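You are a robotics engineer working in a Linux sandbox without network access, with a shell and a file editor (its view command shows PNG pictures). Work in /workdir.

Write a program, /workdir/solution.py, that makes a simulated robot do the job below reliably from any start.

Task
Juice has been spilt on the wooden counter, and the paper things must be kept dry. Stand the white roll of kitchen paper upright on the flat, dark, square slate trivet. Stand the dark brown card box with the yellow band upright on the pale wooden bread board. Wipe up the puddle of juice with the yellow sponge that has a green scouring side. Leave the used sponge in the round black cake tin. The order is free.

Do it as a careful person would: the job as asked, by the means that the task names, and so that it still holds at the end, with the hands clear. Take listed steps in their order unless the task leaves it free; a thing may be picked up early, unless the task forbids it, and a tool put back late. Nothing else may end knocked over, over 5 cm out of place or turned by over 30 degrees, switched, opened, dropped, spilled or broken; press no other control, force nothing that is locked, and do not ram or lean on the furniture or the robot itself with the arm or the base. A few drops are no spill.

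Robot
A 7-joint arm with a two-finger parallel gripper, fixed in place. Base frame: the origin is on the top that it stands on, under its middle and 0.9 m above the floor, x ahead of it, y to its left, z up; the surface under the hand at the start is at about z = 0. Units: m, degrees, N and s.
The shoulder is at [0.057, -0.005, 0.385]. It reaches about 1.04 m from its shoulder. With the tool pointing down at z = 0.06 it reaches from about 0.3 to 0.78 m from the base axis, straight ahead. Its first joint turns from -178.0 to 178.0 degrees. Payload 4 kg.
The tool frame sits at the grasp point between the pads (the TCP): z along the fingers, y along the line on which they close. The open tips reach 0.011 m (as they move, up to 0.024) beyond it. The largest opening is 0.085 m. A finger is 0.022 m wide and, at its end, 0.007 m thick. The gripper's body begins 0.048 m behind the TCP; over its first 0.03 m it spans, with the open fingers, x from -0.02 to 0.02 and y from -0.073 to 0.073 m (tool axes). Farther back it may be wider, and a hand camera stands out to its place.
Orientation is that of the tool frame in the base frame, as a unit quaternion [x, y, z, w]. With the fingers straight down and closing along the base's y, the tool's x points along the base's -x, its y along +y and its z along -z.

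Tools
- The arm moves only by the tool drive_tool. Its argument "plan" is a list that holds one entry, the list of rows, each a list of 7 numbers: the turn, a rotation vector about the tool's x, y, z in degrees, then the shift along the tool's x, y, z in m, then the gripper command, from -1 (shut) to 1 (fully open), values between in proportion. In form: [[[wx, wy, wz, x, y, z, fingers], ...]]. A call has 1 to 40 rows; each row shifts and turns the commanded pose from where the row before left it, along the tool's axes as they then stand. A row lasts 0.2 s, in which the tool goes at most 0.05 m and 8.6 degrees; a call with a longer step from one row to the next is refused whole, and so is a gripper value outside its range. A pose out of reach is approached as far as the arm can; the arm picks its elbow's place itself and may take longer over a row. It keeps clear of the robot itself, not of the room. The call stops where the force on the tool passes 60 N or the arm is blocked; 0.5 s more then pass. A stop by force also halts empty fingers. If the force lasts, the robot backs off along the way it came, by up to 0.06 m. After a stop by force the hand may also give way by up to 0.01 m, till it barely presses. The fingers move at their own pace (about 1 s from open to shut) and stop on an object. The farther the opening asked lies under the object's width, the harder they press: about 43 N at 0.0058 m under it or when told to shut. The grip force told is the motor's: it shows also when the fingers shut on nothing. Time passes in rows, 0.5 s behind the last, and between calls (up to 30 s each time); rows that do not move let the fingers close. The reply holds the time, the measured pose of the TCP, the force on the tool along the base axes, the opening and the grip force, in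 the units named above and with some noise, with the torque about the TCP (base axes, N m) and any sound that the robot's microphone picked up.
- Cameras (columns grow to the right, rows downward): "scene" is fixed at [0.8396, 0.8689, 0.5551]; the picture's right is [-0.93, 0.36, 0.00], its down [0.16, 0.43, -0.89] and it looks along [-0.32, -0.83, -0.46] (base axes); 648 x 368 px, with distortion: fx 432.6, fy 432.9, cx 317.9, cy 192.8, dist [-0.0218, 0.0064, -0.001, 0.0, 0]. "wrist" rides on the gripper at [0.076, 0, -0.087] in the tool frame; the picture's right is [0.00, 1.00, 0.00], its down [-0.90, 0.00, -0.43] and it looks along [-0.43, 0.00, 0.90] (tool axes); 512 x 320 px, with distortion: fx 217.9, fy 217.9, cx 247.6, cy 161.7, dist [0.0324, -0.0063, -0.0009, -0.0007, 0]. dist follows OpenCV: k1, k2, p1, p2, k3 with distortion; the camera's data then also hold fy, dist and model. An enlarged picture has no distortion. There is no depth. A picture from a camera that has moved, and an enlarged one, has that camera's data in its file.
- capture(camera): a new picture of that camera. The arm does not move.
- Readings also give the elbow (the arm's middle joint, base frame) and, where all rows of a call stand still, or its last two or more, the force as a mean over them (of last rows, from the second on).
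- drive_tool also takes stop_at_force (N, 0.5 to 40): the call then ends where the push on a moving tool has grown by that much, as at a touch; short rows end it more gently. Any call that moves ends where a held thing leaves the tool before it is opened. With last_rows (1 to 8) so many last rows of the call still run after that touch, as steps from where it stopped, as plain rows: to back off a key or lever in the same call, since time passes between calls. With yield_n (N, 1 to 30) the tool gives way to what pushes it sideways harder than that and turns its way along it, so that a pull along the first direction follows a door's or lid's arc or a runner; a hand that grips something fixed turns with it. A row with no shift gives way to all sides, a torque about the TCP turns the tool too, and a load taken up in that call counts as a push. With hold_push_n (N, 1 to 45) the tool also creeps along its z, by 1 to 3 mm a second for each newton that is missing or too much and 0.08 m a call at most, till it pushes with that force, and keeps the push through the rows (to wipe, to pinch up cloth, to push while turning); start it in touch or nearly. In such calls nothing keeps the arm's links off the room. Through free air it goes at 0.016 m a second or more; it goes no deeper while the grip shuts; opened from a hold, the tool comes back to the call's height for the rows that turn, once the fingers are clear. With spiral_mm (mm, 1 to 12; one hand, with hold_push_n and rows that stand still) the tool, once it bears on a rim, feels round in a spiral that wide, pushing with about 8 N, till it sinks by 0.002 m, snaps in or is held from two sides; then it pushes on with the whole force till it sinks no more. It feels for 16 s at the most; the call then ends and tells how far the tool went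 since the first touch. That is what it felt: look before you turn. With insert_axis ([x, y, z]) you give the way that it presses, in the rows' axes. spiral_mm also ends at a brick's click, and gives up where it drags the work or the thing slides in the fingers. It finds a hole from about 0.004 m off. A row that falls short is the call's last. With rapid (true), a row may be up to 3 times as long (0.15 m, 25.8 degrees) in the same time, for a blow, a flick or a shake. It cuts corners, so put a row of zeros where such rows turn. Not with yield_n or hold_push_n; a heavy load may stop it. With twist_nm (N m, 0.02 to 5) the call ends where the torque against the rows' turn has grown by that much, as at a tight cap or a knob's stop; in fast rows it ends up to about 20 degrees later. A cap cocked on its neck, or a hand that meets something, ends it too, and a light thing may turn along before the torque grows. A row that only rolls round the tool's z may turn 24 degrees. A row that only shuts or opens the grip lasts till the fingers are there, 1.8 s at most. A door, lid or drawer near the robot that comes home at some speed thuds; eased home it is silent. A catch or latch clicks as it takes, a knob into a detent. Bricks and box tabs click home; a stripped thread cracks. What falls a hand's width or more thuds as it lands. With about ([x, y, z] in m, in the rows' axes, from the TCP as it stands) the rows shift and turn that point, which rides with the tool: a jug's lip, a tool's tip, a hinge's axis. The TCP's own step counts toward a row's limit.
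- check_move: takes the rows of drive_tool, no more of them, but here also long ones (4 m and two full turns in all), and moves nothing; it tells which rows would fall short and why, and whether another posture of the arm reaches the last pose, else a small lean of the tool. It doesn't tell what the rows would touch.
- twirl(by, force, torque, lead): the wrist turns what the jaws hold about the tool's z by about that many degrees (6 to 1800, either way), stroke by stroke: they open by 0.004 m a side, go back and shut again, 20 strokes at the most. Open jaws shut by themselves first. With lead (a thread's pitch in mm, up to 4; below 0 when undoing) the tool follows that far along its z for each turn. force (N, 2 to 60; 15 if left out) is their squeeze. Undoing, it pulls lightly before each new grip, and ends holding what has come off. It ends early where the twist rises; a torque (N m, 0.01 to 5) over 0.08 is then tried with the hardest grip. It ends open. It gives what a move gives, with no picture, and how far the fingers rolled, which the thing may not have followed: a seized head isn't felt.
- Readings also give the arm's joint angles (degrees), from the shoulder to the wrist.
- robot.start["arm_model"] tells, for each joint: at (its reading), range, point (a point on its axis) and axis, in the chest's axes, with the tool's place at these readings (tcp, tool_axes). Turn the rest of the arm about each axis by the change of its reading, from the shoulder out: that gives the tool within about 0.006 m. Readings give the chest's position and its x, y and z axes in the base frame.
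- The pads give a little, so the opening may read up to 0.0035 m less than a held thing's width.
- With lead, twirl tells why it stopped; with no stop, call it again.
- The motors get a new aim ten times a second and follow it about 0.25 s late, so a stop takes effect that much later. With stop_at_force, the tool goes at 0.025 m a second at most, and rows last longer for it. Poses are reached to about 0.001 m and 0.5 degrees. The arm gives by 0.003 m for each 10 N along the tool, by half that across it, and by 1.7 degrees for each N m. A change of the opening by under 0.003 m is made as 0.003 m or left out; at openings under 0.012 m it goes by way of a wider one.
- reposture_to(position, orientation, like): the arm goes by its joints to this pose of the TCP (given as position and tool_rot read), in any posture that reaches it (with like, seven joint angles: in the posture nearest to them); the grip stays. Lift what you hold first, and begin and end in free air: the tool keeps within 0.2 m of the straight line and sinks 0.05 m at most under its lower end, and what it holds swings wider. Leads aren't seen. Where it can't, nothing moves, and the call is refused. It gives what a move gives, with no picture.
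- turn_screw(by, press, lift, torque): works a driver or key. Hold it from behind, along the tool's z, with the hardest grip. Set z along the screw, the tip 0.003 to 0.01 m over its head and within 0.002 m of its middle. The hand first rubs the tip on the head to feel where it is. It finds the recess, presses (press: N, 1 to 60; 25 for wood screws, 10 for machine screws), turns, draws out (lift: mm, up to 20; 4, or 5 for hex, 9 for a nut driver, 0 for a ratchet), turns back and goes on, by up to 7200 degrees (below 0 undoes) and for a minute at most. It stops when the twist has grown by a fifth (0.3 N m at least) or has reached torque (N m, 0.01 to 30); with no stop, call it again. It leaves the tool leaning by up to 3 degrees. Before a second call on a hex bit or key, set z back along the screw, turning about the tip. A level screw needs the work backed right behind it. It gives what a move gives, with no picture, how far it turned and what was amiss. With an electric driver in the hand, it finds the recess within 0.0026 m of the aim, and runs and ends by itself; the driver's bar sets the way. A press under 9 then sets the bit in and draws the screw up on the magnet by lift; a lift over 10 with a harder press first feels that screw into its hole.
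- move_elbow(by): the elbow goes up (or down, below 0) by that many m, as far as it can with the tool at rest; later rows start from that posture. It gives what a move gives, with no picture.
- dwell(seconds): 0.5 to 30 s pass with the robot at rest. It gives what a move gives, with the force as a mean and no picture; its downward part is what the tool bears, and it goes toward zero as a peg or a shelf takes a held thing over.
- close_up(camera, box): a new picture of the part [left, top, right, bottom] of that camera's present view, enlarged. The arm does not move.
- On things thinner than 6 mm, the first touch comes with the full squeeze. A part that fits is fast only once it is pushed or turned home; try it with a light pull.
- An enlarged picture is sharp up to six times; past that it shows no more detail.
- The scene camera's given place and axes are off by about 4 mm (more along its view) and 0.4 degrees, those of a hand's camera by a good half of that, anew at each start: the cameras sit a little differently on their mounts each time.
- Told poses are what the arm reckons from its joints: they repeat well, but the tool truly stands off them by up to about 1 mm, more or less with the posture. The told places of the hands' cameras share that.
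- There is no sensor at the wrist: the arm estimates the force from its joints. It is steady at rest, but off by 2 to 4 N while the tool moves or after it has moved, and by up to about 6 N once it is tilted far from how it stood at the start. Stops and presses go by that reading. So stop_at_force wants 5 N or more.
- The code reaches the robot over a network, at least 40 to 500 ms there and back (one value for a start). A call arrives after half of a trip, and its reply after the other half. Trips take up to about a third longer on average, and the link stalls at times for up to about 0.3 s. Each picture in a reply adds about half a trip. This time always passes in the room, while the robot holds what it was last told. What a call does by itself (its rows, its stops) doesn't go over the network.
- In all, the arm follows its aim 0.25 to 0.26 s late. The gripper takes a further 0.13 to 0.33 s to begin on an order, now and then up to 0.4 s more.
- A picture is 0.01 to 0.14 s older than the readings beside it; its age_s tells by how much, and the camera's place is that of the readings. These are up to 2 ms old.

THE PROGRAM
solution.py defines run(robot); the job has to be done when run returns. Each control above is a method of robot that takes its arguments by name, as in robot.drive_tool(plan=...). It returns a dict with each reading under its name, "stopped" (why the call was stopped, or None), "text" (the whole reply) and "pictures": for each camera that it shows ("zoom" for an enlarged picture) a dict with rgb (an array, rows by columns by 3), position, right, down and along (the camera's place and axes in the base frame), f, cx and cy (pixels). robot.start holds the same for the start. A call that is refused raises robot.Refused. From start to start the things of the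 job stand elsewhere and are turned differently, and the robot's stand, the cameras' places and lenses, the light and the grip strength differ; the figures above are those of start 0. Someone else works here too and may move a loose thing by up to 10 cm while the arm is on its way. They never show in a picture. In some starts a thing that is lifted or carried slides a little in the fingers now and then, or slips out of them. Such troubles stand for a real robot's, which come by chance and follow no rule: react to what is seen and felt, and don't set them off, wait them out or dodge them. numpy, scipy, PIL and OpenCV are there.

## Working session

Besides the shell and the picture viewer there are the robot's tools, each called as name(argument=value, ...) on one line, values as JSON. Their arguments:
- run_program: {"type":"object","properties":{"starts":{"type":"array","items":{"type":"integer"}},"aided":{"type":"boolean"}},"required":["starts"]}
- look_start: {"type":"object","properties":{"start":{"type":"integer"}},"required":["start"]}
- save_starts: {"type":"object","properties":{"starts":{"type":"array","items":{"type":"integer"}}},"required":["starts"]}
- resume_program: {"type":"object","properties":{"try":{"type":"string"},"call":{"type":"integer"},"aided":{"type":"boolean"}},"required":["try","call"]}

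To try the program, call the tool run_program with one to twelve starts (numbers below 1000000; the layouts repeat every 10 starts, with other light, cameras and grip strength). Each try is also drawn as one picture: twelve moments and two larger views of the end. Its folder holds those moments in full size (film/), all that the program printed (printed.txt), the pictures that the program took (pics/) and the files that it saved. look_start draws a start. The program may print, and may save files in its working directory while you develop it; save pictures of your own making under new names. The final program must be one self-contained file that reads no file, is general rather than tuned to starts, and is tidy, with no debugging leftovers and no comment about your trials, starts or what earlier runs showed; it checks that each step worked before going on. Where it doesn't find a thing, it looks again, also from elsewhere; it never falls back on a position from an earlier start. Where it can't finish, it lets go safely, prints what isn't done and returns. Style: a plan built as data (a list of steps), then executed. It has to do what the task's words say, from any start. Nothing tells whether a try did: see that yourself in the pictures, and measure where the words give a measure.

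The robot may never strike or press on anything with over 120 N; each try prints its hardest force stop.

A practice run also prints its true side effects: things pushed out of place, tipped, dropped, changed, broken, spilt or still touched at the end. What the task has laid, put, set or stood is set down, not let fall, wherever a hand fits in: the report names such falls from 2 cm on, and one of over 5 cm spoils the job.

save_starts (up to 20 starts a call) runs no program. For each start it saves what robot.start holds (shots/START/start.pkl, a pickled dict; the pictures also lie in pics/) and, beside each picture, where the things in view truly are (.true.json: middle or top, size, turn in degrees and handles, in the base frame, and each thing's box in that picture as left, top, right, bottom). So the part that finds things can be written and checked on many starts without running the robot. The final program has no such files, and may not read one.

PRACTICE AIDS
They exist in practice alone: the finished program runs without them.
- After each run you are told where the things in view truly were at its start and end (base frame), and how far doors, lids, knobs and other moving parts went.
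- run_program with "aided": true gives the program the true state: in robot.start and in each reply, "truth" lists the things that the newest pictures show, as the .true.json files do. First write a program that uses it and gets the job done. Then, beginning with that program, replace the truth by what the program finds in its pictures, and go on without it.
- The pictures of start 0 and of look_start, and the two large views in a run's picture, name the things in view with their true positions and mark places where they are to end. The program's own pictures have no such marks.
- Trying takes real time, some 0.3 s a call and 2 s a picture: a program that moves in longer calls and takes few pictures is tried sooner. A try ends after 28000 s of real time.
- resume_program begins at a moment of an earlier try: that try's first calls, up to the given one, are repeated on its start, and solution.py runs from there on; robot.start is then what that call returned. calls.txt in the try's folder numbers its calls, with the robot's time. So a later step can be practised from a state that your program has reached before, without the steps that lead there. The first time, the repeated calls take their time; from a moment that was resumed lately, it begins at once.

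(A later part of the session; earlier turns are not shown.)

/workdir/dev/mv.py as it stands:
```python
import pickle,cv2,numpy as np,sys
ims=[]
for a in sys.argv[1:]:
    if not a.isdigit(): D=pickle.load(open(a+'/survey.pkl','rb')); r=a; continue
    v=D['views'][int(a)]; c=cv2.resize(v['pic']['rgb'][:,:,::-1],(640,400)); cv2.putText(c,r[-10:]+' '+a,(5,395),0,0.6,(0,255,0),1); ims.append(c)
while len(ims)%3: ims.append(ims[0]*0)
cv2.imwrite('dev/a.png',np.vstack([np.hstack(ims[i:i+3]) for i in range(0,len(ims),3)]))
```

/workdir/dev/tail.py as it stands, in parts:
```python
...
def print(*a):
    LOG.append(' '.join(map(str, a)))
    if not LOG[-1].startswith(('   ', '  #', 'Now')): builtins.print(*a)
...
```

run_program(starts=[20,21,22,25,27,29], aided=true)

```text
start 20: the program ran to its end; ended at 602 s after 304 calls; force stops 0; side effects: none; picture: runs/017_start20/film.png
truly, at the start (base frame, m): kitchen roll middle [0.504, 0.0, 0.135], turned 180.0 degrees; trivet middle [0.52, -0.17, 0.004], turned 180.0 degrees; chicory box middle [0.253, 0.151, 0.08], turned 89.0 degrees; bread board middle [0.776, 0.165, 0.007], turned 169.0 degrees; sponge middle [0.341, 0.133, 0.016]; cake tin middle [0.3, -0.17, 0.038], turned 180.0 degrees
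truly, at the end (base frame, m): kitchen roll middle [0.519, -0.171, 0.143], turned 180.0 degrees; trivet middle [0.52, -0.17, 0.004], turned 180.0 degrees; chicory box middle [0.777, 0.167, 0.094], turned -167.0 degrees; bread board middle [0.776, 0.165, 0.007], turned 169.0 degrees; sponge middle [0.311, -0.129, 0.051]; cake tin middle [0.3, -0.17, 0.038], turned -180.0 degrees; toaster cancel button middle [0.644, -0.07, 0.038], slid to -0.0 (shut 0.0, open 0.002)
truly, parts that move: toaster browning dial turns from 0 (shut) to 250 (open) degrees: 100 at the start, 100 to 100 on the way, 100 at the end; toaster lever slides from 0 (shut) to 76 (open) mm: -0 at the start, -0 to -0 on the way, -0 at the end; toaster cancel button slides from 0 (shut) to 2 (open) mm: -0 at the start, -0 to -0 on the way, -0 at the end
shift roll [-0.041  0.038]
shift trivet [-0.012  0.073]
shift box [0.006 0.048]
shift board [-0.065 -0.043]
shift sponge [0.02  0.064]
shift tin [0.019 0.079]
  Trouble: the sponge has met something on its way down
  Trouble: the sponge is not to be seen standing anywhere
  Trouble: the sponge is not to be seen standing anywhere
  Trouble: the sponge is not to be seen standing anywhere
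  Trouble: the sponge is not to be seen standing anywhere
  Trouble: the sponge is not to be seen standing anywhere
Not done: leave the sponge in the cake tin
cpu 85

start 21: the program ran to its end; ended at 677 s after 338 calls; force stops 0; side effects: none; picture: runs/017_start21/film.png
truly, at the start (base frame, m): kitchen roll middle [0.573, -0.092, 0.135], turned -160.0 degrees; trivet middle [0.62, -0.27, 0.004], turned 180.0 degrees; chicory box middle [0.459, -0.131, 0.08], turned 92.0 degrees; bread board middle [0.951, 0.072, 0.007], turned -179.0 degrees; sponge middle [0.435, 0.08, 0.016]; cake tin middle [0.284, -0.139, 0.038], turned 2.0 degrees
truly, at the end (base frame, m): kitchen roll middle [0.616, -0.271, 0.143], turned -154.0 degrees; trivet middle [0.62, -0.27, 0.004], turned 180.0 degrees; chicory box middle [0.948, 0.072, 0.094], turned 5.0 degrees; bread board middle [0.951, 0.072, 0.007], turned -179.0 degrees; sponge middle [0.286, -0.133, 0.02]; cake tin middle [0.284, -0.139, 0.038], turned 2.0 degrees
truly, parts that move: toaster lever slides from 0 (shut) to 76 (open) mm: -0 at the start, -0 to -0 on the way, -0 at the end; toaster browning dial turns from 0 (shut) to 250 (open) degrees: 100 at the start, 100 to 100 on the way, 100 at the end; toaster cancel button slides from 0 (shut) to 2 (open) mm: -0 at the start, -0 to -0 on the way, -0 at the end
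shift roll [ 0.059 -0.024]
shift trivet [-0.054 -0.013]
shift box [-0.     0.076]
shift board [-0.047 -0.083]
  Trouble: the box is not to be seen standing anywhere
shift sponge [-0.073 -0.062]
shift tin [-0.037 -0.091]
  Trouble: the sponge has met something on its way down
  Trouble: the sponge is not to be seen standing anywhere
  Trouble: the sponge is not to be seen standing anywhere
  Trouble: the sponge is not to be seen standing anywhere
  Trouble: the sponge is not to be seen standing anywhere
  Trouble: the sponge is not to be seen standing anywhere
Not done: leave the sponge in the cake tin
cpu 115

start 22: the program ran to its end; ended at 298 s after 157 calls; force stops 0; side effects: none; picture: runs/017_start22/film.png
truly, at the start (base frame, m): kitchen roll middle [0.568, 0.427, 0.135], turned -135.0 degrees; trivet middle [0.7, 0.318, 0.004], turned -135.0 degrees; chicory box middle [0.296, 0.225, 0.08], turned -57.0 degrees; bread board middle [0.676, 0.675, 0.007], turned -138.0 degrees; sponge middle [0.426, 0.34, 0.016]; cake tin middle [0.379, -0.003, 0.038], turned -128.0 degrees
truly, at the end (base frame, m): kitchen roll middle [0.694, 0.321, 0.143], turned -154.0 degrees; trivet middle [0.7, 0.318, 0.004], turned -135.0 degrees; chicory box middle [0.598, 0.635, 0.094], turned -130.0 degrees; bread board middle [0.676, 0.675, 0.007], turned -138.0 degrees; sponge middle [0.378, 0.002, 0.02]; cake tin middle [0.379, -0.003, 0.038], turned -128.0 degrees; toaster lever middle [0.834, 0.551, 0.125], slid to -0.0 (shut 0.0, open 0.076); toaster browning dial middle [0.757, 0.432, 0.038], turned to 100.0 degrees (shut 0.0, open 250.0); toaster middle [0.856, 0.574, 0.095], turned -45.0 degrees
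truly, parts that move: toaster lever slides from 0 (shut) to 76 (open) mm: -0 at the start, -0 to -0 on the way, -0 at the end; toaster browning dial turns from 0 (shut) to 250 (open) degrees: 100 at the start, 100 to 100 on the way, 100 at the end; toaster cancel button slides from 0 (shut) to 2 (open) mm: -0 at the start, -0 to -0 on the way, -0 at the end; apple juice bottle wire bail turns from 0 (shut) to 105 (open) degrees: 0 at the start, 0 to 0 on the way, 0 at the end
shift roll [-0.041  0.002]
shift trivet [-0.072 -0.007]
shift box [ 0.005 -0.069]
shift board [-0.044  0.001]
shift sponge [-0.035  0.055]
shift tin [-0.037  0.068]
All done.
cpu 25

start 25: the program ran to its end; ended at 1 s after 1 calls; force stops 0; side effects: table sponge was laid on the spill, not wiped over it; picture: runs/017_start25/film.png
truly, at the start (base frame, m): kitchen roll middle [0.595, 0.441, 0.135], turned -47.0 degrees; trivet middle [0.711, 0.32, 0.004], turned 144.0 degrees; chicory box middle [0.571, 0.156, 0.08], turned -13.0 degrees; bread board middle [0.606, 0.722, 0.007], turned -142.0 degrees; sponge middle [0.169, 0.236, 0.016]; cake tin middle [0.402, 0.055, 0.038], turned 126.0 degrees
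truly, at the end (base frame, m): kitchen roll middle [0.595, 0.441, 0.135], turned -47.0 degrees; trivet middle [0.711, 0.32, 0.004], turned 144.0 degrees; chicory box middle [0.571, 0.156, 0.08], turned -13.0 degrees; bread board middle [0.606, 0.722, 0.007], turned -142.0 degrees; sponge middle [0.169, 0.236, 0.016]; cake tin middle [0.402, 0.055, 0.038], turned 126.0 degrees
Stopped: the hand did not arrive: stopped in row 2: the arm was blocked (arm near the robot's body); the commanded pose is now the measured one
Not done: stand the kitchen roll on the trivet; stand the box on the bread board; wipe up the juice with the sponge; leave the sponge in the cake tin
cpu 0

start 27: the program ran to its end; ended at 848 s after 418 calls; force stops 0; side effects: none; picture: runs/017_start27/film.png
truly, at the start (base frame, m): kitchen roll middle [0.704, -0.1, 0.135], turned 180.0 degrees; trivet middle [0.72, -0.27, 0.004], turned 180.0 degrees; chicory box middle [0.319, -0.067, 0.08], turned 117.0 degrees; bread board middle [1.037, 0.061, 0.007], turned -12.0 degrees; sponge middle [0.453, -0.066, 0.016]; cake tin middle [0.5, -0.27, 0.038], turned 180.0 degrees; apple juice bottle stopper middle [-0.03, -0.27, 0.266], turned 180.0 degrees; apple juice bottle wire bail middle [-0.029, -0.27, 0.258], turned to 0.0 degrees (shut 0.0, open 105.0); apple juice bottle middle [-0.03, -0.27, 0.128], turned 180.0 degrees
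truly, at the end (base frame, m): kitchen roll middle [0.717, -0.272, 0.143], turned 151.0 degrees; trivet middle [0.72, -0.27, 0.004], turned 180.0 degrees; chicory box middle [1.028, 0.064, 0.094], turned 4.0 degrees; bread board middle [1.037, 0.061, 0.007], turned -12.0 degrees; sponge middle [0.496, -0.267, 0.02]; cake tin middle [0.5, -0.27, 0.038], turned 180.0 degrees
truly, parts that move: apple juice bottle wire bail turns from 0 (shut) to 105 (open) degrees: 0 at the start, 0 to 0 on the way, 0 at the end; toaster browning dial turns from 0 (shut) to 250 (open) degrees: 100 at the start, 100 to 100 on the way, 100 at the end; toaster lever slides from 0 (shut) to 76 (open) mm: -0 at the start, -0 to -0 on the way, -0 at the end; toaster cancel button slides from 0 (shut) to 2 (open) mm: -0 at the start, -0 to -0 on the way, -0 at the end
shift roll [-0.071  0.018]
shift trivet [-0.007  0.083]
shift box [0.03  0.069]
shift board [-0.008 -0.047]
shift sponge [0.093 0.006]
  Trouble: the sponge is no longer where it was
shift tin [-0.089  0.007]
  Trouble: the sponge has met something on its way down
  Trouble: the sponge is not to be seen standing anywhere
  Trouble: the box is not to be seen standing anywhere
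  Trouble: there is no clear way within reach
  Trouble: the sponge is not to be seen standing anywhere
  Trouble: the sponge is not to be seen standing anywhere
  Trouble: there is no clear way within reach
  Trouble: there is no clear way within reach
  Trouble: the sponge is not to be seen standing anywhere
  Trouble: the sponge is not to be seen standing anywhere
Not done: stand the box on the bread board; leave the sponge in the cake tin
cpu 140

start 29: the program ran to its end; ended at 407 s after 213 calls; force stops 0; side effects: none; picture: runs/017_start29/film.png
truly, at the start (base frame, m): kitchen roll middle [0.63, -0.037, 0.135], turned 6.0 degrees; trivet middle [0.67, -0.22, 0.004], turned 180.0 degrees; chicory box middle [0.52, -0.245, 0.08], turned 121.0 degrees; bread board middle [0.97, 0.104, 0.007], turned -180.0 degrees; sponge middle [0.399, 0.162, 0.016]; cake tin middle [0.333, -0.126, 0.038], turned 2.0 degrees; toaster browning dial middle [0.791, -0.18, 0.038], turned to 100.0 degrees (shut 0.0, open 250.0); toaster cancel button middle [0.794, -0.12, 0.038], slid to -0.0 (shut 0.0, open 0.002)
truly, at the end (base frame, m): kitchen roll middle [0.666, -0.218, 0.143], turned 8.0 degrees; trivet middle [0.67, -0.22, 0.004], turned 180.0 degrees; chicory box middle [0.961, 0.106, 0.094], turned 6.0 degrees; bread board middle [0.97, 0.104, 0.007], turned -180.0 degrees; cake tin middle [0.332, -0.126, 0.038], turned 3.0 degrees; toaster lever middle [0.93, -0.15, 0.125], slid to -0.0 (shut 0.0, open 0.076); toaster middle [0.961, -0.15, 0.095], turned -90.0 degrees
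truly, parts that move: toaster browning dial turns from 0 (shut) to 250 (open) degrees: 100 at the start, 100 to 100 on the way, 100 at the end; toaster cancel button slides from 0 (shut) to 2 (open) mm: -0 at the start, -0 to -0 on the way, -0 at the end; toaster lever slides from 0 (shut) to 76 (open) mm: -0 at the start, -0 to -0 on the way, -0 at the end
shift roll [-0.067  0.009]
shift trivet [0.005 0.051]
shift box [0.013 0.059]
shift board [-0.044 -0.02 ]
  Trouble: the box has slid in the fingers
shift sponge [ 0.068 -0.051]
shift tin [-0.008  0.043]
All done.
cpu 32
```

```bash
cd /workdir; cat runs/017_start25/log.txt | cut -c1-300; python - <<'E'
import pickle,numpy as np
for s in range(40):
    d=pickle.load(open(f'shots/{s}/start.pkl','rb')); print(s,d['position'],d['joint angles'],d['elbow'])
E
```

```text
  #1 drive t=1 [0.0768, 0.4542, 0.3959] [83.9, 20.9, -5.5, 82.7, 2.0, 76.5, 90.3] F [0.0, 0.6, 0.0] op 0.0853 0.1 stopped in row 2: the arm was blocked (arm near the robot's body); the stops so far: 1
Stopped: the hand did not arrive: stopped in row 2: the arm was blocked (arm near the robot's body); the commanded pose is now the measured one
Not done: stand the kitchen roll on the trivet; stand the box on the bread board; wipe up the juice with the sponge; leave the sponge in the cake tin
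cpu 0
0 [0.4962, 0.029, 0.3404] [-30.6, 30.1, -52.9, 91.8, 25.1, 70.7, 152.9] [0.234, -0.1119, 0.7509]
1 [0.539, 0.067, 0.3059] [-24.2, 40.5, -56.7, 86.2, 34.8, 72.2, 143.1] [0.3021, -0.1179, 0.708]
2 [0.3758, -0.0202, 0.3223] [-125.0, -44.4, -76.2, 114.4, -43.5, 81.7, -118.3] [0.223, 0.2511, 0.6812]
3 [0.52, -0.0773, 0.3355] [19.7, 29.2, 45.8, 89.1, -21.7, 71.0, -150.5] [0.2591, 0.064, 0.75]
4 [0.4406, 0.156, 0.2934] [-9.1, 27.6, -44.6, 101.9, 22.1, 59.6, 136.3] [0.248, -0.037, 0.76]
5 [0.3748, -0.0375, 0.3771] [-125.4, -40.7, -71.6, 107.3, -38.4, 88.2, -119.7] [0.2139, 0.2331, 0.6999]
6 [0.4757, 0.2635, 0.3662] [21.6, 28.0, -17.4, 78.5, 8.4, 74.8, 140.8] [0.2442, 0.0669, 0.757]
7 [0.4709, 0.2712, 0.3273] [18.9, 30.7, -23.4, 82.8, 12.5, 69.1, 136.2] [0.2631, 0.0631, 0.7481]
8 [0.4236, 0.3077, 0.3588] [32.1, 25.8, -12.3, 82.7, 5.6, 72.2, 135.1] [0.2171, 0.0919, 0.764]
9 [0.3003, -0.2272, 0.2992] [-38.1, 10.7, 6.5, 116.4, -1.5, 52.9, -134.6] [0.119, -0.053, 0.798]
10 [0.4384, 0.1489, 0.317] [-12.3, 25.9, -47.7, 100.2, 21.2, 63.4, 137.7] [0.2339, -0.046, 0.765]
11 [0.5074, -0.1471, 0.3789] [10.2, 27.3, 45.2, 82.9, -19.4, 77.9, -144.2] [0.2552, 0.028, 0.7571]
12 [0.4945, 0.2254, 0.3371] [7.2, 31.6, -32.9, 82.1, 17.5, 71.4, 138.1] [0.2771, 0.0211, 0.745]
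13 [0.4921, -0.1362, 0.38] [16.8, 26.5, 53.1, 86.6, -21.4, 77.6, -142.0] [0.2461, 0.0479, 0.759]
14 [0.5453, 0.0293, 0.3096] [-30.8, 43.5, -63.1, 85.3, 39.3, 75.4, 144.1] [0.3009, -0.1538, 0.6938]
15 [0.1301, 0.4409, 0.3371] [75.8, 22.6, -7.2, 91.5, 3.0, 66.2, 96.4] [0.1051, 0.155, 0.774]
16 [0.3775, 0.2623, 0.2893] [29.8, 22.1, -13.0, 102.8, 5.9, 55.8, 134.8] [0.199, 0.0729, 0.7751]
17 [0.4666, -0.2788, 0.312] [-20.8, 30.0, 21.8, 85.7, -11.8, 66.4, -135.3] [0.2568, -0.0809, 0.7479]
18 [0.344, 0.2704, 0.2916] [36.6, 19.2, -8.9, 106.4, 3.6, 54.6, 133.0] [0.1741, 0.078, 0.7821]
19 [0.341, 0.2938, 0.3752] [40.5, 15.5, -7.4, 94.3, 2.1, 70.3, 131.8] [0.1491, 0.0679, 0.79]
20 [0.4086, 0.3579, 0.2874] [44.2, 31.8, -2.3, 85.8, 1.4, 62.4, 133.2] [0.223, 0.1499, 0.7431]
21 [0.3599, -0.2864, 0.3361] [-39.1, 18.2, 6.3, 98.0, -2.1, 63.8, -134.0] [0.159, -0.0881, 0.7842]
22 [0.2382, 0.3574, 0.3501] [60.2, 15.8, -4.0, 98.8, 1.2, 65.5, 115.4] [0.1208, 0.0959, 0.7901]
23 [0.4344, 0.3266, 0.3011] [34.5, 31.1, -10.4, 84.9, 6.0, 64.5, 134.0] [0.2422, 0.1181, 0.746]
24 [0.492, 0.2028, 0.3367] [2.5, 30.7, -36.3, 84.7, 18.7, 70.6, 138.9] [0.2721, 0.0022, 0.7479]
25 [0.0767, 0.4544, 0.3892] [84.2, 21.1, -5.1, 83.5, 1.9, 75.5, 90.4] [0.081, 0.1501, 0.7769]
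26 [0.4697, -0.0344, 0.3284] [27.2, 21.6, 44.1, 100.5, -16.5, 64.6, -158.0] [0.205, 0.066, 0.7739]
27 [0.262, -0.2695, 0.3285] [-50.2, 9.2, 3.7, 111.8, -0.7, 59.0, -125.8] [0.0989, -0.055, 0.8001]
28 [0.4123, 0.3204, 0.3964] [40.1, 23.6, -3.1, 78.2, 1.2, 78.1, 136.8] [0.1919, 0.1039, 0.7699]
29 [0.514, -0.1768, 0.3237] [4.4, 31.7, 41.8, 86.2, -21.9, 70.4, -139.5] [0.2848, 0.0101, 0.741]
30 [0.46, 0.0161, 0.3838] [128.4, -41.7, 86.9, 96.2, 41.8, 87.3, 135.2] [0.2401, -0.209, 0.703]
31 [0.5225, -0.1048, 0.3756] [16.3, 28.3, 46.8, 82.7, -20.7, 77.9, -148.6] [0.2571, 0.0501, 0.7529]
32 [0.2126, 0.4384, 0.3142] [64.8, 26.1, -8.7, 90.6, 4.3, 63.5, 105.6] [0.1433, 0.165, 0.7629]
33 [0.4698, 0.0633, 0.3875] [-33.2, 28.2, -64.4, 89.9, 25.8, 78.3, 146.1] [0.2169, -0.1141, 0.758]
34 [0.463, 0.285, 0.3416] [22.9, 29.6, -19.8, 81.0, 10.2, 71.2, 136.4] [0.2521, 0.0749, 0.7521]
35 [0.5044, 0.2029, 0.3529] [1.4, 31.9, -38.6, 80.5, 20.0, 74.4, 138.9] [0.279, -0.0011, 0.744]
36 [0.498, 0.2168, 0.2944] [6.3, 34.1, -32.5, 86.7, 19.5, 65.0, 137.3] [0.292, 0.0191, 0.735]
37 [0.4657, 0.2811, 0.3638] [24.9, 28.0, -15.6, 78.7, 7.5, 74.2, 139.0] [0.2401, 0.077, 0.7568]
38 [0.4305, 0.1609, 0.3347] [-9.5, 23.6, -45.9, 98.6, 18.6, 65.8, 138.2] [0.2209, -0.0341, 0.772]
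39 [0.4646, -0.1696, 0.3345] [5.2, 24.3, 40.6, 94.6, -16.8, 67.3, -140.6] [0.237, 0.009, 0.7669]
```

```bash
cd /workdir; for s in 20 21 27; do echo == $s; awk '/shift tin/{f=1} f{print} /Trouble/{if(f)exit}' runs/017_start$s/log.txt | sed 's/np.float64//g' | cut -c1-150; done
```

```text
== 20
shift tin [0.019 0.079]
    choose 200 0.11461580303587046 [ 0.318 -0.093  0.144 85.227  0.   ] Grip(along=0, across=0, up=0.029, tilt=0, cost=(0.039554894076464994)) [[ 0.49
  #156 drive t=313 [0.4409, 0.0145, 0.2387] [1.1, 22.8, -1.2, 112.9, 0.6, 44.6, 87.5] F [-0.7, 1.2, 0.7] op 0.0464 5.4  
  #157 picture 51 [(' roll', [0.519, -0.171, 0.143], 180.0, 0), ('y box', [0.777, 0.167, 0.094], -167.0, 0), ('ponge', [0.441, 0.012, 0.22], None, Non
    locate tin? 0.09 (0.31) [ 0.318 -0.092  0.     1.675]
    locate tin?? 0.41 (0.31) [ 0.303 -0.166  0.     0.   ]
  #158 drive t=318 [0.374, -0.0439, 0.179] [-8.9, 24.2, -0.8, 128.7, 0.6, 26.8, 95.2] F [-0.9, 1.3, 0.4] op 0.0464 6.3  
  #159 picture 52 [(' roll', [0.519, -0.171, 0.143], 180.0, 0), ('y box', [0.777, 0.167, 0.094], -167.0, 0), ('ponge', [0.374, -0.046, 0.16], None, No
    locate tin? 0.33 (0.38) [ 0.301 -0.166  0.     1.675]
    locate trivet? 1.00 (0.28) [ 0.52  -0.167  0.     0.472]
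  #160 drive t=323 [0.3181, -0.0928, 0.1284] [-20.4, 30.9, -0.8, 138.1, 3.3, 11.3, 102.1] F [-0.7, 1.0, 0.3] op 0.0464 6.0  
  #161 picture 53 [(' roll', [0.519, -0.171, 0.143], 180.0, 0), ('y box', [0.777, 0.167, 0.094], -167.0, 0), ('ponge', [0.318, -0.095, 0.109], None, N
    locate tin? 0.05 (0.41) [ 0.306 -0.081  0.     1.675]
    locate tin?? 0.29 (0.41) [ 0.3   -0.169  0.     0.   ]
    locate trivet? 0.79 (0.38) [ 0.52  -0.166  0.     0.944]
  #162 drive t=326 [0.3187, -0.0937, 0.1013] [-20.1, 36.3, -0.2, 139.0, 3.9, 4.7, 101.3] F [-3.1, -2.0, 4.5] op 0.0464 7.1 stopped in row 9: the force
    touch [ 0.319 -0.094  0.101 85.218 -0.162]
  Trouble: the sponge has met something on its way down
== 21
shift tin [-0.037 -0.091]
    choose 200 0.128881156570146 [ 0.257 -0.227  0.144 85.961  0.   ] Grip(along=0, across=0, up=0.029, tilt=0, cost=(0.04877016267579123)) [[ 0.598 -
  #188 drive t=384 [0.5212, -0.0847, 0.2534] [-23.9, 32.6, -20.3, 94.5, 13.0, 55.5, 91.1] F [1.4, 0.5, 2.1] op 0.0476 5.6  
  #189 picture 66 [(' roll', [0.616, -0.271, 0.143], -154.0, 0), ('y box', [0.948, 0.072, 0.094], 5.0, 0), ('ponge', [0.521, -0.085, 0.235], None, Non
    locate tin? 0.52 (0.50) [  0.26   -0.163   0.    -16.497]
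  #190 drive t=390 [0.4279, -0.1345, 0.208] [-34.0, 28.6, -19.1, 113.0, 14.2, 40.5, 96.4] F [0.9, 1.1, 1.2] op 0.0476 5.6  
  #191 picture 67 [(' roll', [0.616, -0.271, 0.143], -154.0, 0), ('y box', [0.948, 0.072, 0.094], 5.0, 0), ('ponge', [0.428, -0.135, 0.19], None, None
    locate tin? -0.04 (0.47) [  0.271  -0.222   0.    -16.497]
    locate tin?? 0.54 (0.47) [ 0.329 -0.121  0.     0.   ]
    locate trivet? 0.26 (0.31) [ 0.617 -0.268  0.    -0.067]
    locate trivet?? 0.13 (0.31) [ 0.618 -0.267  0.     1.439]
  #192 drive t=395 [0.3342, -0.185, 0.164] [-47.0, 29.1, -16.5, 126.2, 17.2, 26.9, 104.3] F [0.0, 0.0, 0.2] op 0.0476 5.3  
  #193 picture 68 [(' roll', [0.616, -0.271, 0.143], -154.0, 0), ('y box', [0.948, 0.072, 0.094], 5.0, 0), ('ponge', [0.334, -0.185, 0.146], None, Non
    locate tin? -0.03 (0.41) [  0.256  -0.232   0.    -16.497]
    locate tin?? 0.26 (0.41) [ 0.282 -0.128  0.     0.   ]
    locate trivet? 0.67 (0.41) [ 0.615 -0.268  0.     0.067]
  #194 drive t=400 [0.258, -0.2275, 0.1284] [-58.6, 32.7, -12.1, 133.3, 23.8, 15.7, 111.6] F [1.2, 2.3, 1.7] op 0.0476 5.1  
  #195 picture 69 [(' roll', [0.616, -0.271, 0.143], -154.0, 0), ('y box', [0.948, 0.072, 0.094], 5.0, 0), ('ponge', [0.258, -0.228, 0.11], None, None
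    locate tin? 0.06 (0.50) [  0.266  -0.223   0.    -16.497]
    locate tin?? 0.33 (0.50) [ 0.282 -0.139  0.     0.   ]
  #196 drive t=403 [0.2579, -0.2277, 0.1037] [-54.7, 36.9, -7.7, 133.5, 26.0, 11.2, 109.2] F [-0.2, 2.0, 3.0] op 0.048 6.6 stopped in row 9: the force
    touch [ 0.258 -0.228  0.104 86.352  0.068]
  Trouble: the sponge has met something on its way down
== 27
shift tin [-0.089  0.007]
    choose 200 0.12365213660753971 [ 0.41  -0.266  0.144 82.69   0.   ] Grip(along=0, across=0, up=0.029, tilt=0, cost=(0.04793710538446197)) [[ 0.68 
  #173 drive t=365 [0.5988, -0.1067, 0.2422] [-21.0, 42.3, -17.2, 77.5, 12.6, 62.3, 81.6] F [0.9, 0.3, 0.8] op 0.0464 5.7  
  #174 picture 57 [(' roll', [0.717, -0.272, 0.143], 151.0, 0), ('y box', [1.028, 0.064, 0.094], 4.0, 0), ('ponge', [0.599, -0.105, 0.223], None, None
    locate tin? 0.00 (0.25) [ 0.41  -0.266  0.     7.578]
    locate tin?? 0.16 (0.25) [ 0.515 -0.26   0.     0.   ]
    locate trivet? 1.00 (0.25) [ 0.718 -0.271  0.    -0.067]
  #175 drive t=371 [0.5045, -0.1871, 0.1851] [-33.9, 39.5, -17.2, 96.5, 15.2, 46.2, 91.3] F [1.1, -0.1, 0.3] op 0.0464 5.6  
  #176 picture 58 [(' roll', [0.717, -0.272, 0.143], 151.0, 0), ('y box', [1.028, 0.064, 0.094], 4.0, 0), ('ponge', [0.505, -0.185, 0.166], None, None
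    locate tin? 0.00 (0.25) [ 0.41  -0.266  0.     7.578]
    locate tin?? 0.24 (0.25) [ 0.499 -0.274  0.     0.   ]
    locate trivet? 0.74 (0.59) [ 0.718 -0.27   0.     0.   ]
    locate trivet?? 0.73 (0.59) [ 0.719 -0.271  0.     0.   ]
  #177 drive t=379 [0.4103, -0.2665, 0.1292] [-48.3, 41.9, -16.0, 107.2, 19.6, 33.4, 102.1] F [-0.1, 0.0, 1.1] op 0.0464 5.5  
  #178 picture 59 [(' roll', [0.717, -0.272, 0.143], 151.0, 0), ('y box', [1.028, 0.064, 0.094], 4.0, 0), ('ponge', [0.411, -0.265, 0.11], None, None)
    locate tin? 0.10 (0.47) [ 0.416 -0.275  0.     7.578]
    locate tin?? 0.31 (0.47) [ 0.502 -0.27   0.     0.   ]
    locate trivet? 0.00 (0.25) [ 0.705 -0.274  0.     2.022]
    locate trivet?? 0.26 (0.25) [ 0.599 -0.345  0.    44.405]
  #179 drive t=382 [0.4099, -0.2668, 0.1016] [-47.1, 45.3, -14.5, 107.2, 20.9, 30.5, 101.0] F [-2.1, 0.4, 3.0] op 0.0467 7.1 stopped in row 10: the fo
    touch [ 0.41  -0.267  0.102 82.458  0.054]
  Trouble: the sponge has met something on its way down
```

```bash
cd /workdir; python dev/mv.py runs/017_start20 51 53 55 runs/017_start21 66 69 71 runs/017_start27 57 59 61
```

```text
(no output)
```

View /workdir/dev/a.png

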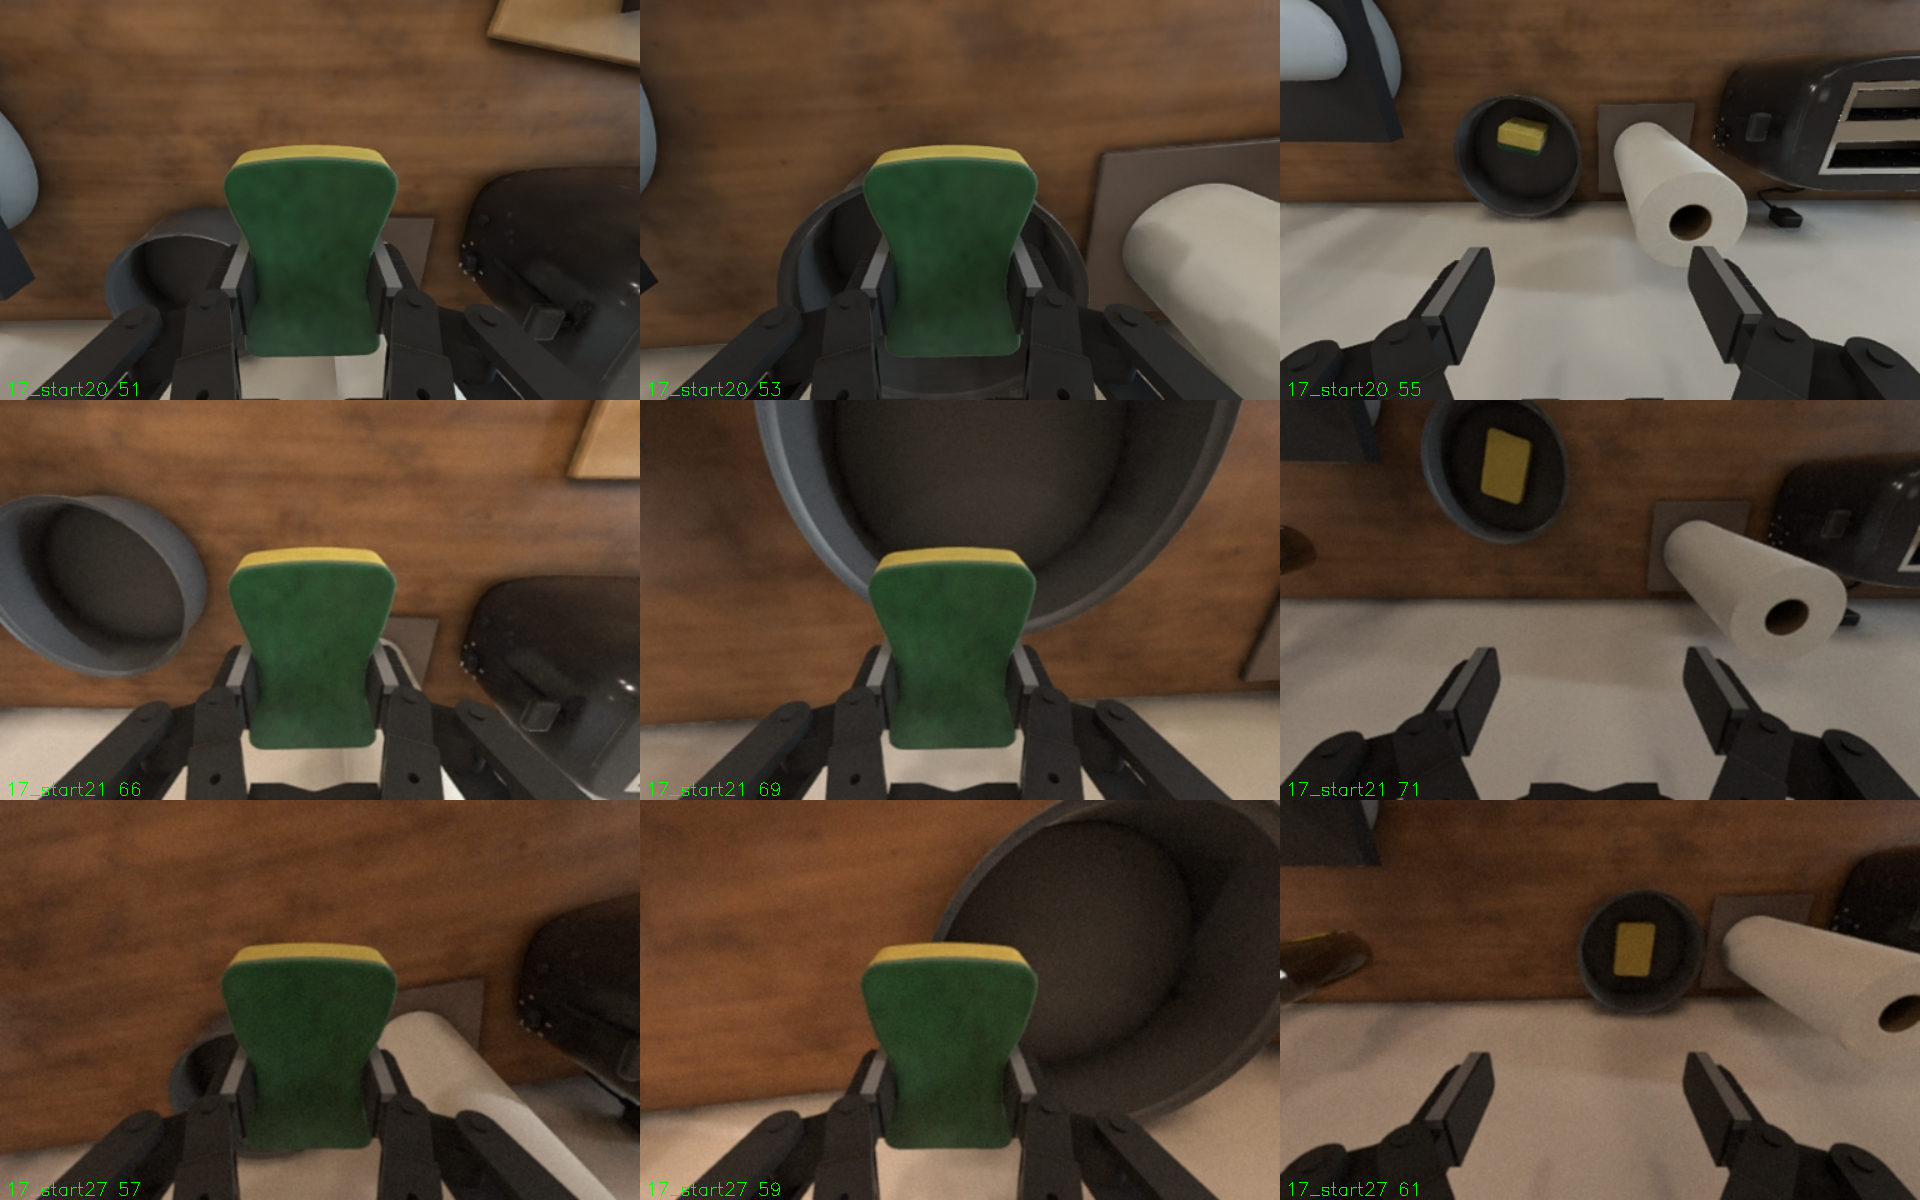

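View /workdir/shots/25/pics/000_scene.png

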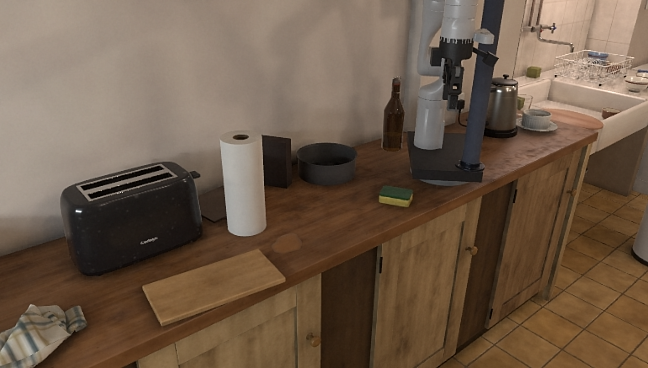

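```bash
cd /workdir; for s in 21 27; do echo == $s; grep -n -B14 -m1 "box is not to be seen" runs/017_start$s/log.txt | sed 's/np.float64//g' | cut -c1-130; done; grep "locate box " runs/017_start27/log.txt | cut -c1-80 | tr -s ' ' | tr '\n' ';'; echo; awk '/shift board/{f=1} f{print} /touch/{if(f)exit}' runs/017_start22/log.txt | grep -v "drive\|sag" | cut -c1-110
```

```text
== 21
303-    choose 2 20.0 [ 0.53 -0.15  0.49 90.    0.  ] None [[ 0.46   0.04   0.45  89.838 -0.081] [ 0.495 -0.055  0.47  89.919 -0.0
304-  #141 drive t=279 [0.5289, -0.1504, 0.4899] [-19.6, 25.5, -2.9, 58.2, 1.1, 96.3, 107.0] F [-2.6, 0.3, 0.6] op 0.0848 0.2  
305-  #142 picture 48 [(' roll', [0.616, -0.271, 0.143], -154.0, 0), ('y box', [0.948, 0.072, 0.094], 5.0, 0), ('ponge', [0.435, 0
306-    choose 1 30.0 [ 0.63  0.04  0.42 90.    0.  ] None [[ 0.529 -0.15   0.49  89.919  0.162] [ 0.579 -0.055  0.455 89.96   0.0
307-  #143 drive t=281 [0.6305, 0.0406, 0.4198] [1.8, 38.0, -5.2, 49.8, 3.2, 92.3, 84.2] F [-0.3, -0.7, -0.5] op 0.0848 0.0  
308-  #144 picture 49 [(' roll', [0.616, -0.271, 0.143], -154.0, 0), ('y box', [0.948, 0.072, 0.094], 5.0, 0), ('ponge', [0.435, 0
309-    locate roll 0.75 (1.00) [ 0.616 -0.271  0.008  0.   ]
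310-    locate box 0.37 (0.85) [0.911 0.068 0.014 3.324]
311-    locate tin 0.89 (1.00) [ 0.288 -0.139  0.     0.   ]
312-    locate sponge 1.00 (1.00) [0.436 0.076 0.    3.82 ]
313-    locate board 0.77 (1.00) [0.948 0.072 0.    0.879]
314-    locate trivet 0.97 (0.88) [ 0.62 -0.27  0.    0.  ]
315-Now: stand the box on the bread board
316-  #145 drive t=288 [0.63, 0.0403, 0.4198] [1.7, 37.8, -5.2, 50.3, 3.1, 91.9, 84.2] F [0.7, -0.7, 0.5] op 0.0748 0.1  
317:  Trouble: the box is not to be seen standing anywhere
== 27
460-    choose 2 20.0 [ 0.461  0.042  0.45  89.     0.   ] None [[ 0.527 -0.149  0.491 88.866  0.082] [ 0.494 -0.054  0.47  88.933
461-  #226 drive t=478 [0.4608, 0.0417, 0.4495] [0.6, 12.8, -6.7, 84.0, 1.6, 83.4, 81.9] F [-1.0, -0.1, 0.1] op 0.0847 0.0  
462-  #227 picture 76 [(' roll', [0.717, -0.272, 0.143], 151.0, 0), ('y box', [1.028, 0.064, 0.094], 4.0, 0), ('ponge', [0.496, -0
463-    choose 1 30.0 [ 0.36   0.014  0.29  89.     0.   ] None [[ 0.461  0.042  0.45  89.352 -0.162] [ 0.411  0.028  0.38  89.176
464-  #228 drive t=481 [0.3599, 0.0136, 0.2897] [-3.0, 8.4, -6.1, 121.6, 1.3, 50.2, 84.9] F [-1.8, 0.6, 1.2] op 0.0847 0.1  
465-  #229 picture 77 [(' roll', [0.717, -0.272, 0.143], 151.0, 0), ('y box', [1.028, 0.064, 0.094], 4.0, 0), ('ponge', [0.496, -0
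466-    locate roll 0.77 (1.00) [ 0.716 -0.273  0.008  0.   ]
467-    locate box 0.49 (0.85) [ 0.655 -0.241  0.008 87.808]
468-    locate tin 0.65 (1.00) [ 0.499 -0.274  0.     0.   ]
469-    locate sponge 0.00 (0.85) None
470-    locate board 0.66 (1.00) [  1.034   0.062   0.    168.281]
471-    locate trivet 0.95 (0.88) [ 0.718 -0.27   0.     0.   ]
472-Now: stand the box on the bread board
473-  #230 drive t=492 [0.3601, 0.0136, 0.2899] [-2.9, 8.4, -6.1, 121.5, 1.3, 50.2, 84.9] F [-1.8, 0.6, 1.2] op 0.0749 0.0  
474:  Trouble: the box is not to be seen standing anywhere
 locate box 0.83 (0.85) [ 0.318 -0.069 0. 117.011]; locate box 0.84 (1.00) [ 0.318 -0.069 0. 116.313]; locate box 0.85 (1.00) [ 0.318 -0.069 0. 117.011]; locate box 0.83 (1.00) [ 0.612 -0.072 0. 170. ]; locate box 0.55 (1.00) [ 1.032 0.065 0.014 11.495]; locate box 0.60 (1.00) [ 1.03 0.065 0.014 11.495]; locate box 0.47 (1.00) [1.023 0.063 0.014 5.182]; locate box 0.49 (0.85) [ 0.754 -0.209 0.008 -0.797]; locate box 0.45 (0.85) [ 0.691 -0.207 0.008 0. ]; locate box 0.46 (0.85) [ 0.692 -0.208 0.008 0.698]; locate box 0.49 (0.85) [ 0.655 -0.241 0.008 87.808]; locate box 0.51 (0.85) [ 0.75 -0.208 0.008 3.922]; locate box 0.57 (0.69) [ 0.75 -0.207 0.008 2.527]; locate box 0.63 (0.66) [ 0.692 -0.208 0.008 0. ]; locate box 0.60 (0.66) [ 0.691 -0.208 0.008 -0.698]; locate box 0.66 (0.66) [ 0.691 -0.209 0.008 0.334]; locate box 0.66 (0.66) [ 0.656 -0.244 0.008 88.505]; locate box 0.66 (0.60) [ 0.751 -0.209 0.008 -1.495]; locate box 0.60 (0.69) [ 0.655 -0.244 0.008 88.505]; locate box 0.72 (0.60) [ 0.655 -0.246 0.008 88.171]; locate box 0.64 (0.60) [ 0.656 -0.244 0.008 90. ]; locate box 0.68 (0.60) [ 0.657 -0.244 0.008 88.406]; locate box 0.66 (0.60) [ 0.656 -0.244 0.008 90. ]; locate box 0.64 (0.60) [ 0.692 -0.209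 0.008 0.235]; locate box 0.61 (0.66) [ 0.656 -0.244 0.008 88.505]; locate box 0.70 (0.60) [ 0.692 -0.209 0.008 0.235]; locate box 0.63 (0.66) [ 0.656 -0.243 0.008 88.171];
shift board [-0.044  0.001]
    choose 120 0.5856004027162975 [ 0.579  0.613  0.216 50.015 20.   ] Grip(along=-0.03, across=0, up=0.137, t
  #83 picture 26 [(' roll', [0.694, 0.321, 0.143], -154.0, 0), ('y box', [0.361, 0.27, 0.133], -67.0, 0), ('po
    locate sponge? 1.00 (0.47) [  0.424   0.34    0.    116.18 ]
    locate trivet? 1.00 (0.34) [ 0.694  0.319  0.    44.473]
  #85 picture 27 [(' roll', [0.694, 0.321, 0.143], -154.0, 0), ('y box', [0.462, 0.337, 0.133], -83.0, 0), ('p
    locate trivet? 1.00 (0.44) [ 0.695  0.319  0.    44.473]
  #87 picture 28 [(' roll', [0.694, 0.321, 0.143], -154.0, 0), ('y box', [0.539, 0.417, 0.133], -99.0, 0), ('p
    locate sponge? 1.00 (0.28) [  0.424   0.343   0.    114.27 ]
    locate trivet? 1.00 (0.25) [ 0.696  0.32   0.    44.944]
  #89 picture 29 [(' roll', [0.694, 0.321, 0.143], -154.0, 0), ('y box', [0.569, 0.527, 0.134], -115.0, 0), ('
    locate trivet? 0.98 (0.38) [ 0.697  0.321  0.    44.944]
  #91 picture 30 [(' roll', [0.694, 0.321, 0.143], -154.0, 0), ('y box', [0.597, 0.636, 0.135], -130.0, 0), ('
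    locate trivet? 1.00 (0.25) [ 0.699  0.322  0.    45.416]
    touch [ 0.579  0.613  0.151 50.308 19.875]
```

```bash
cd /workdir; python - <<'E'
import cv2,numpy as np
ims=[]
for s in [0,11,22,3,14,25,6,17,28,9,30,32]:
    c=cv2.resize(cv2.imread(f'shots/{s}/pics/000_scene.png'),(486,276)); cv2.putText(c,str(s),(5,20),0,.6,(0,255,0),1); ims.append(c)
cv2.imwrite('dev/a.png',np.vstack([np.hstack(ims[i:i+4]) for i in range(0,12,4)]))
E
```

```text
(no output)
```

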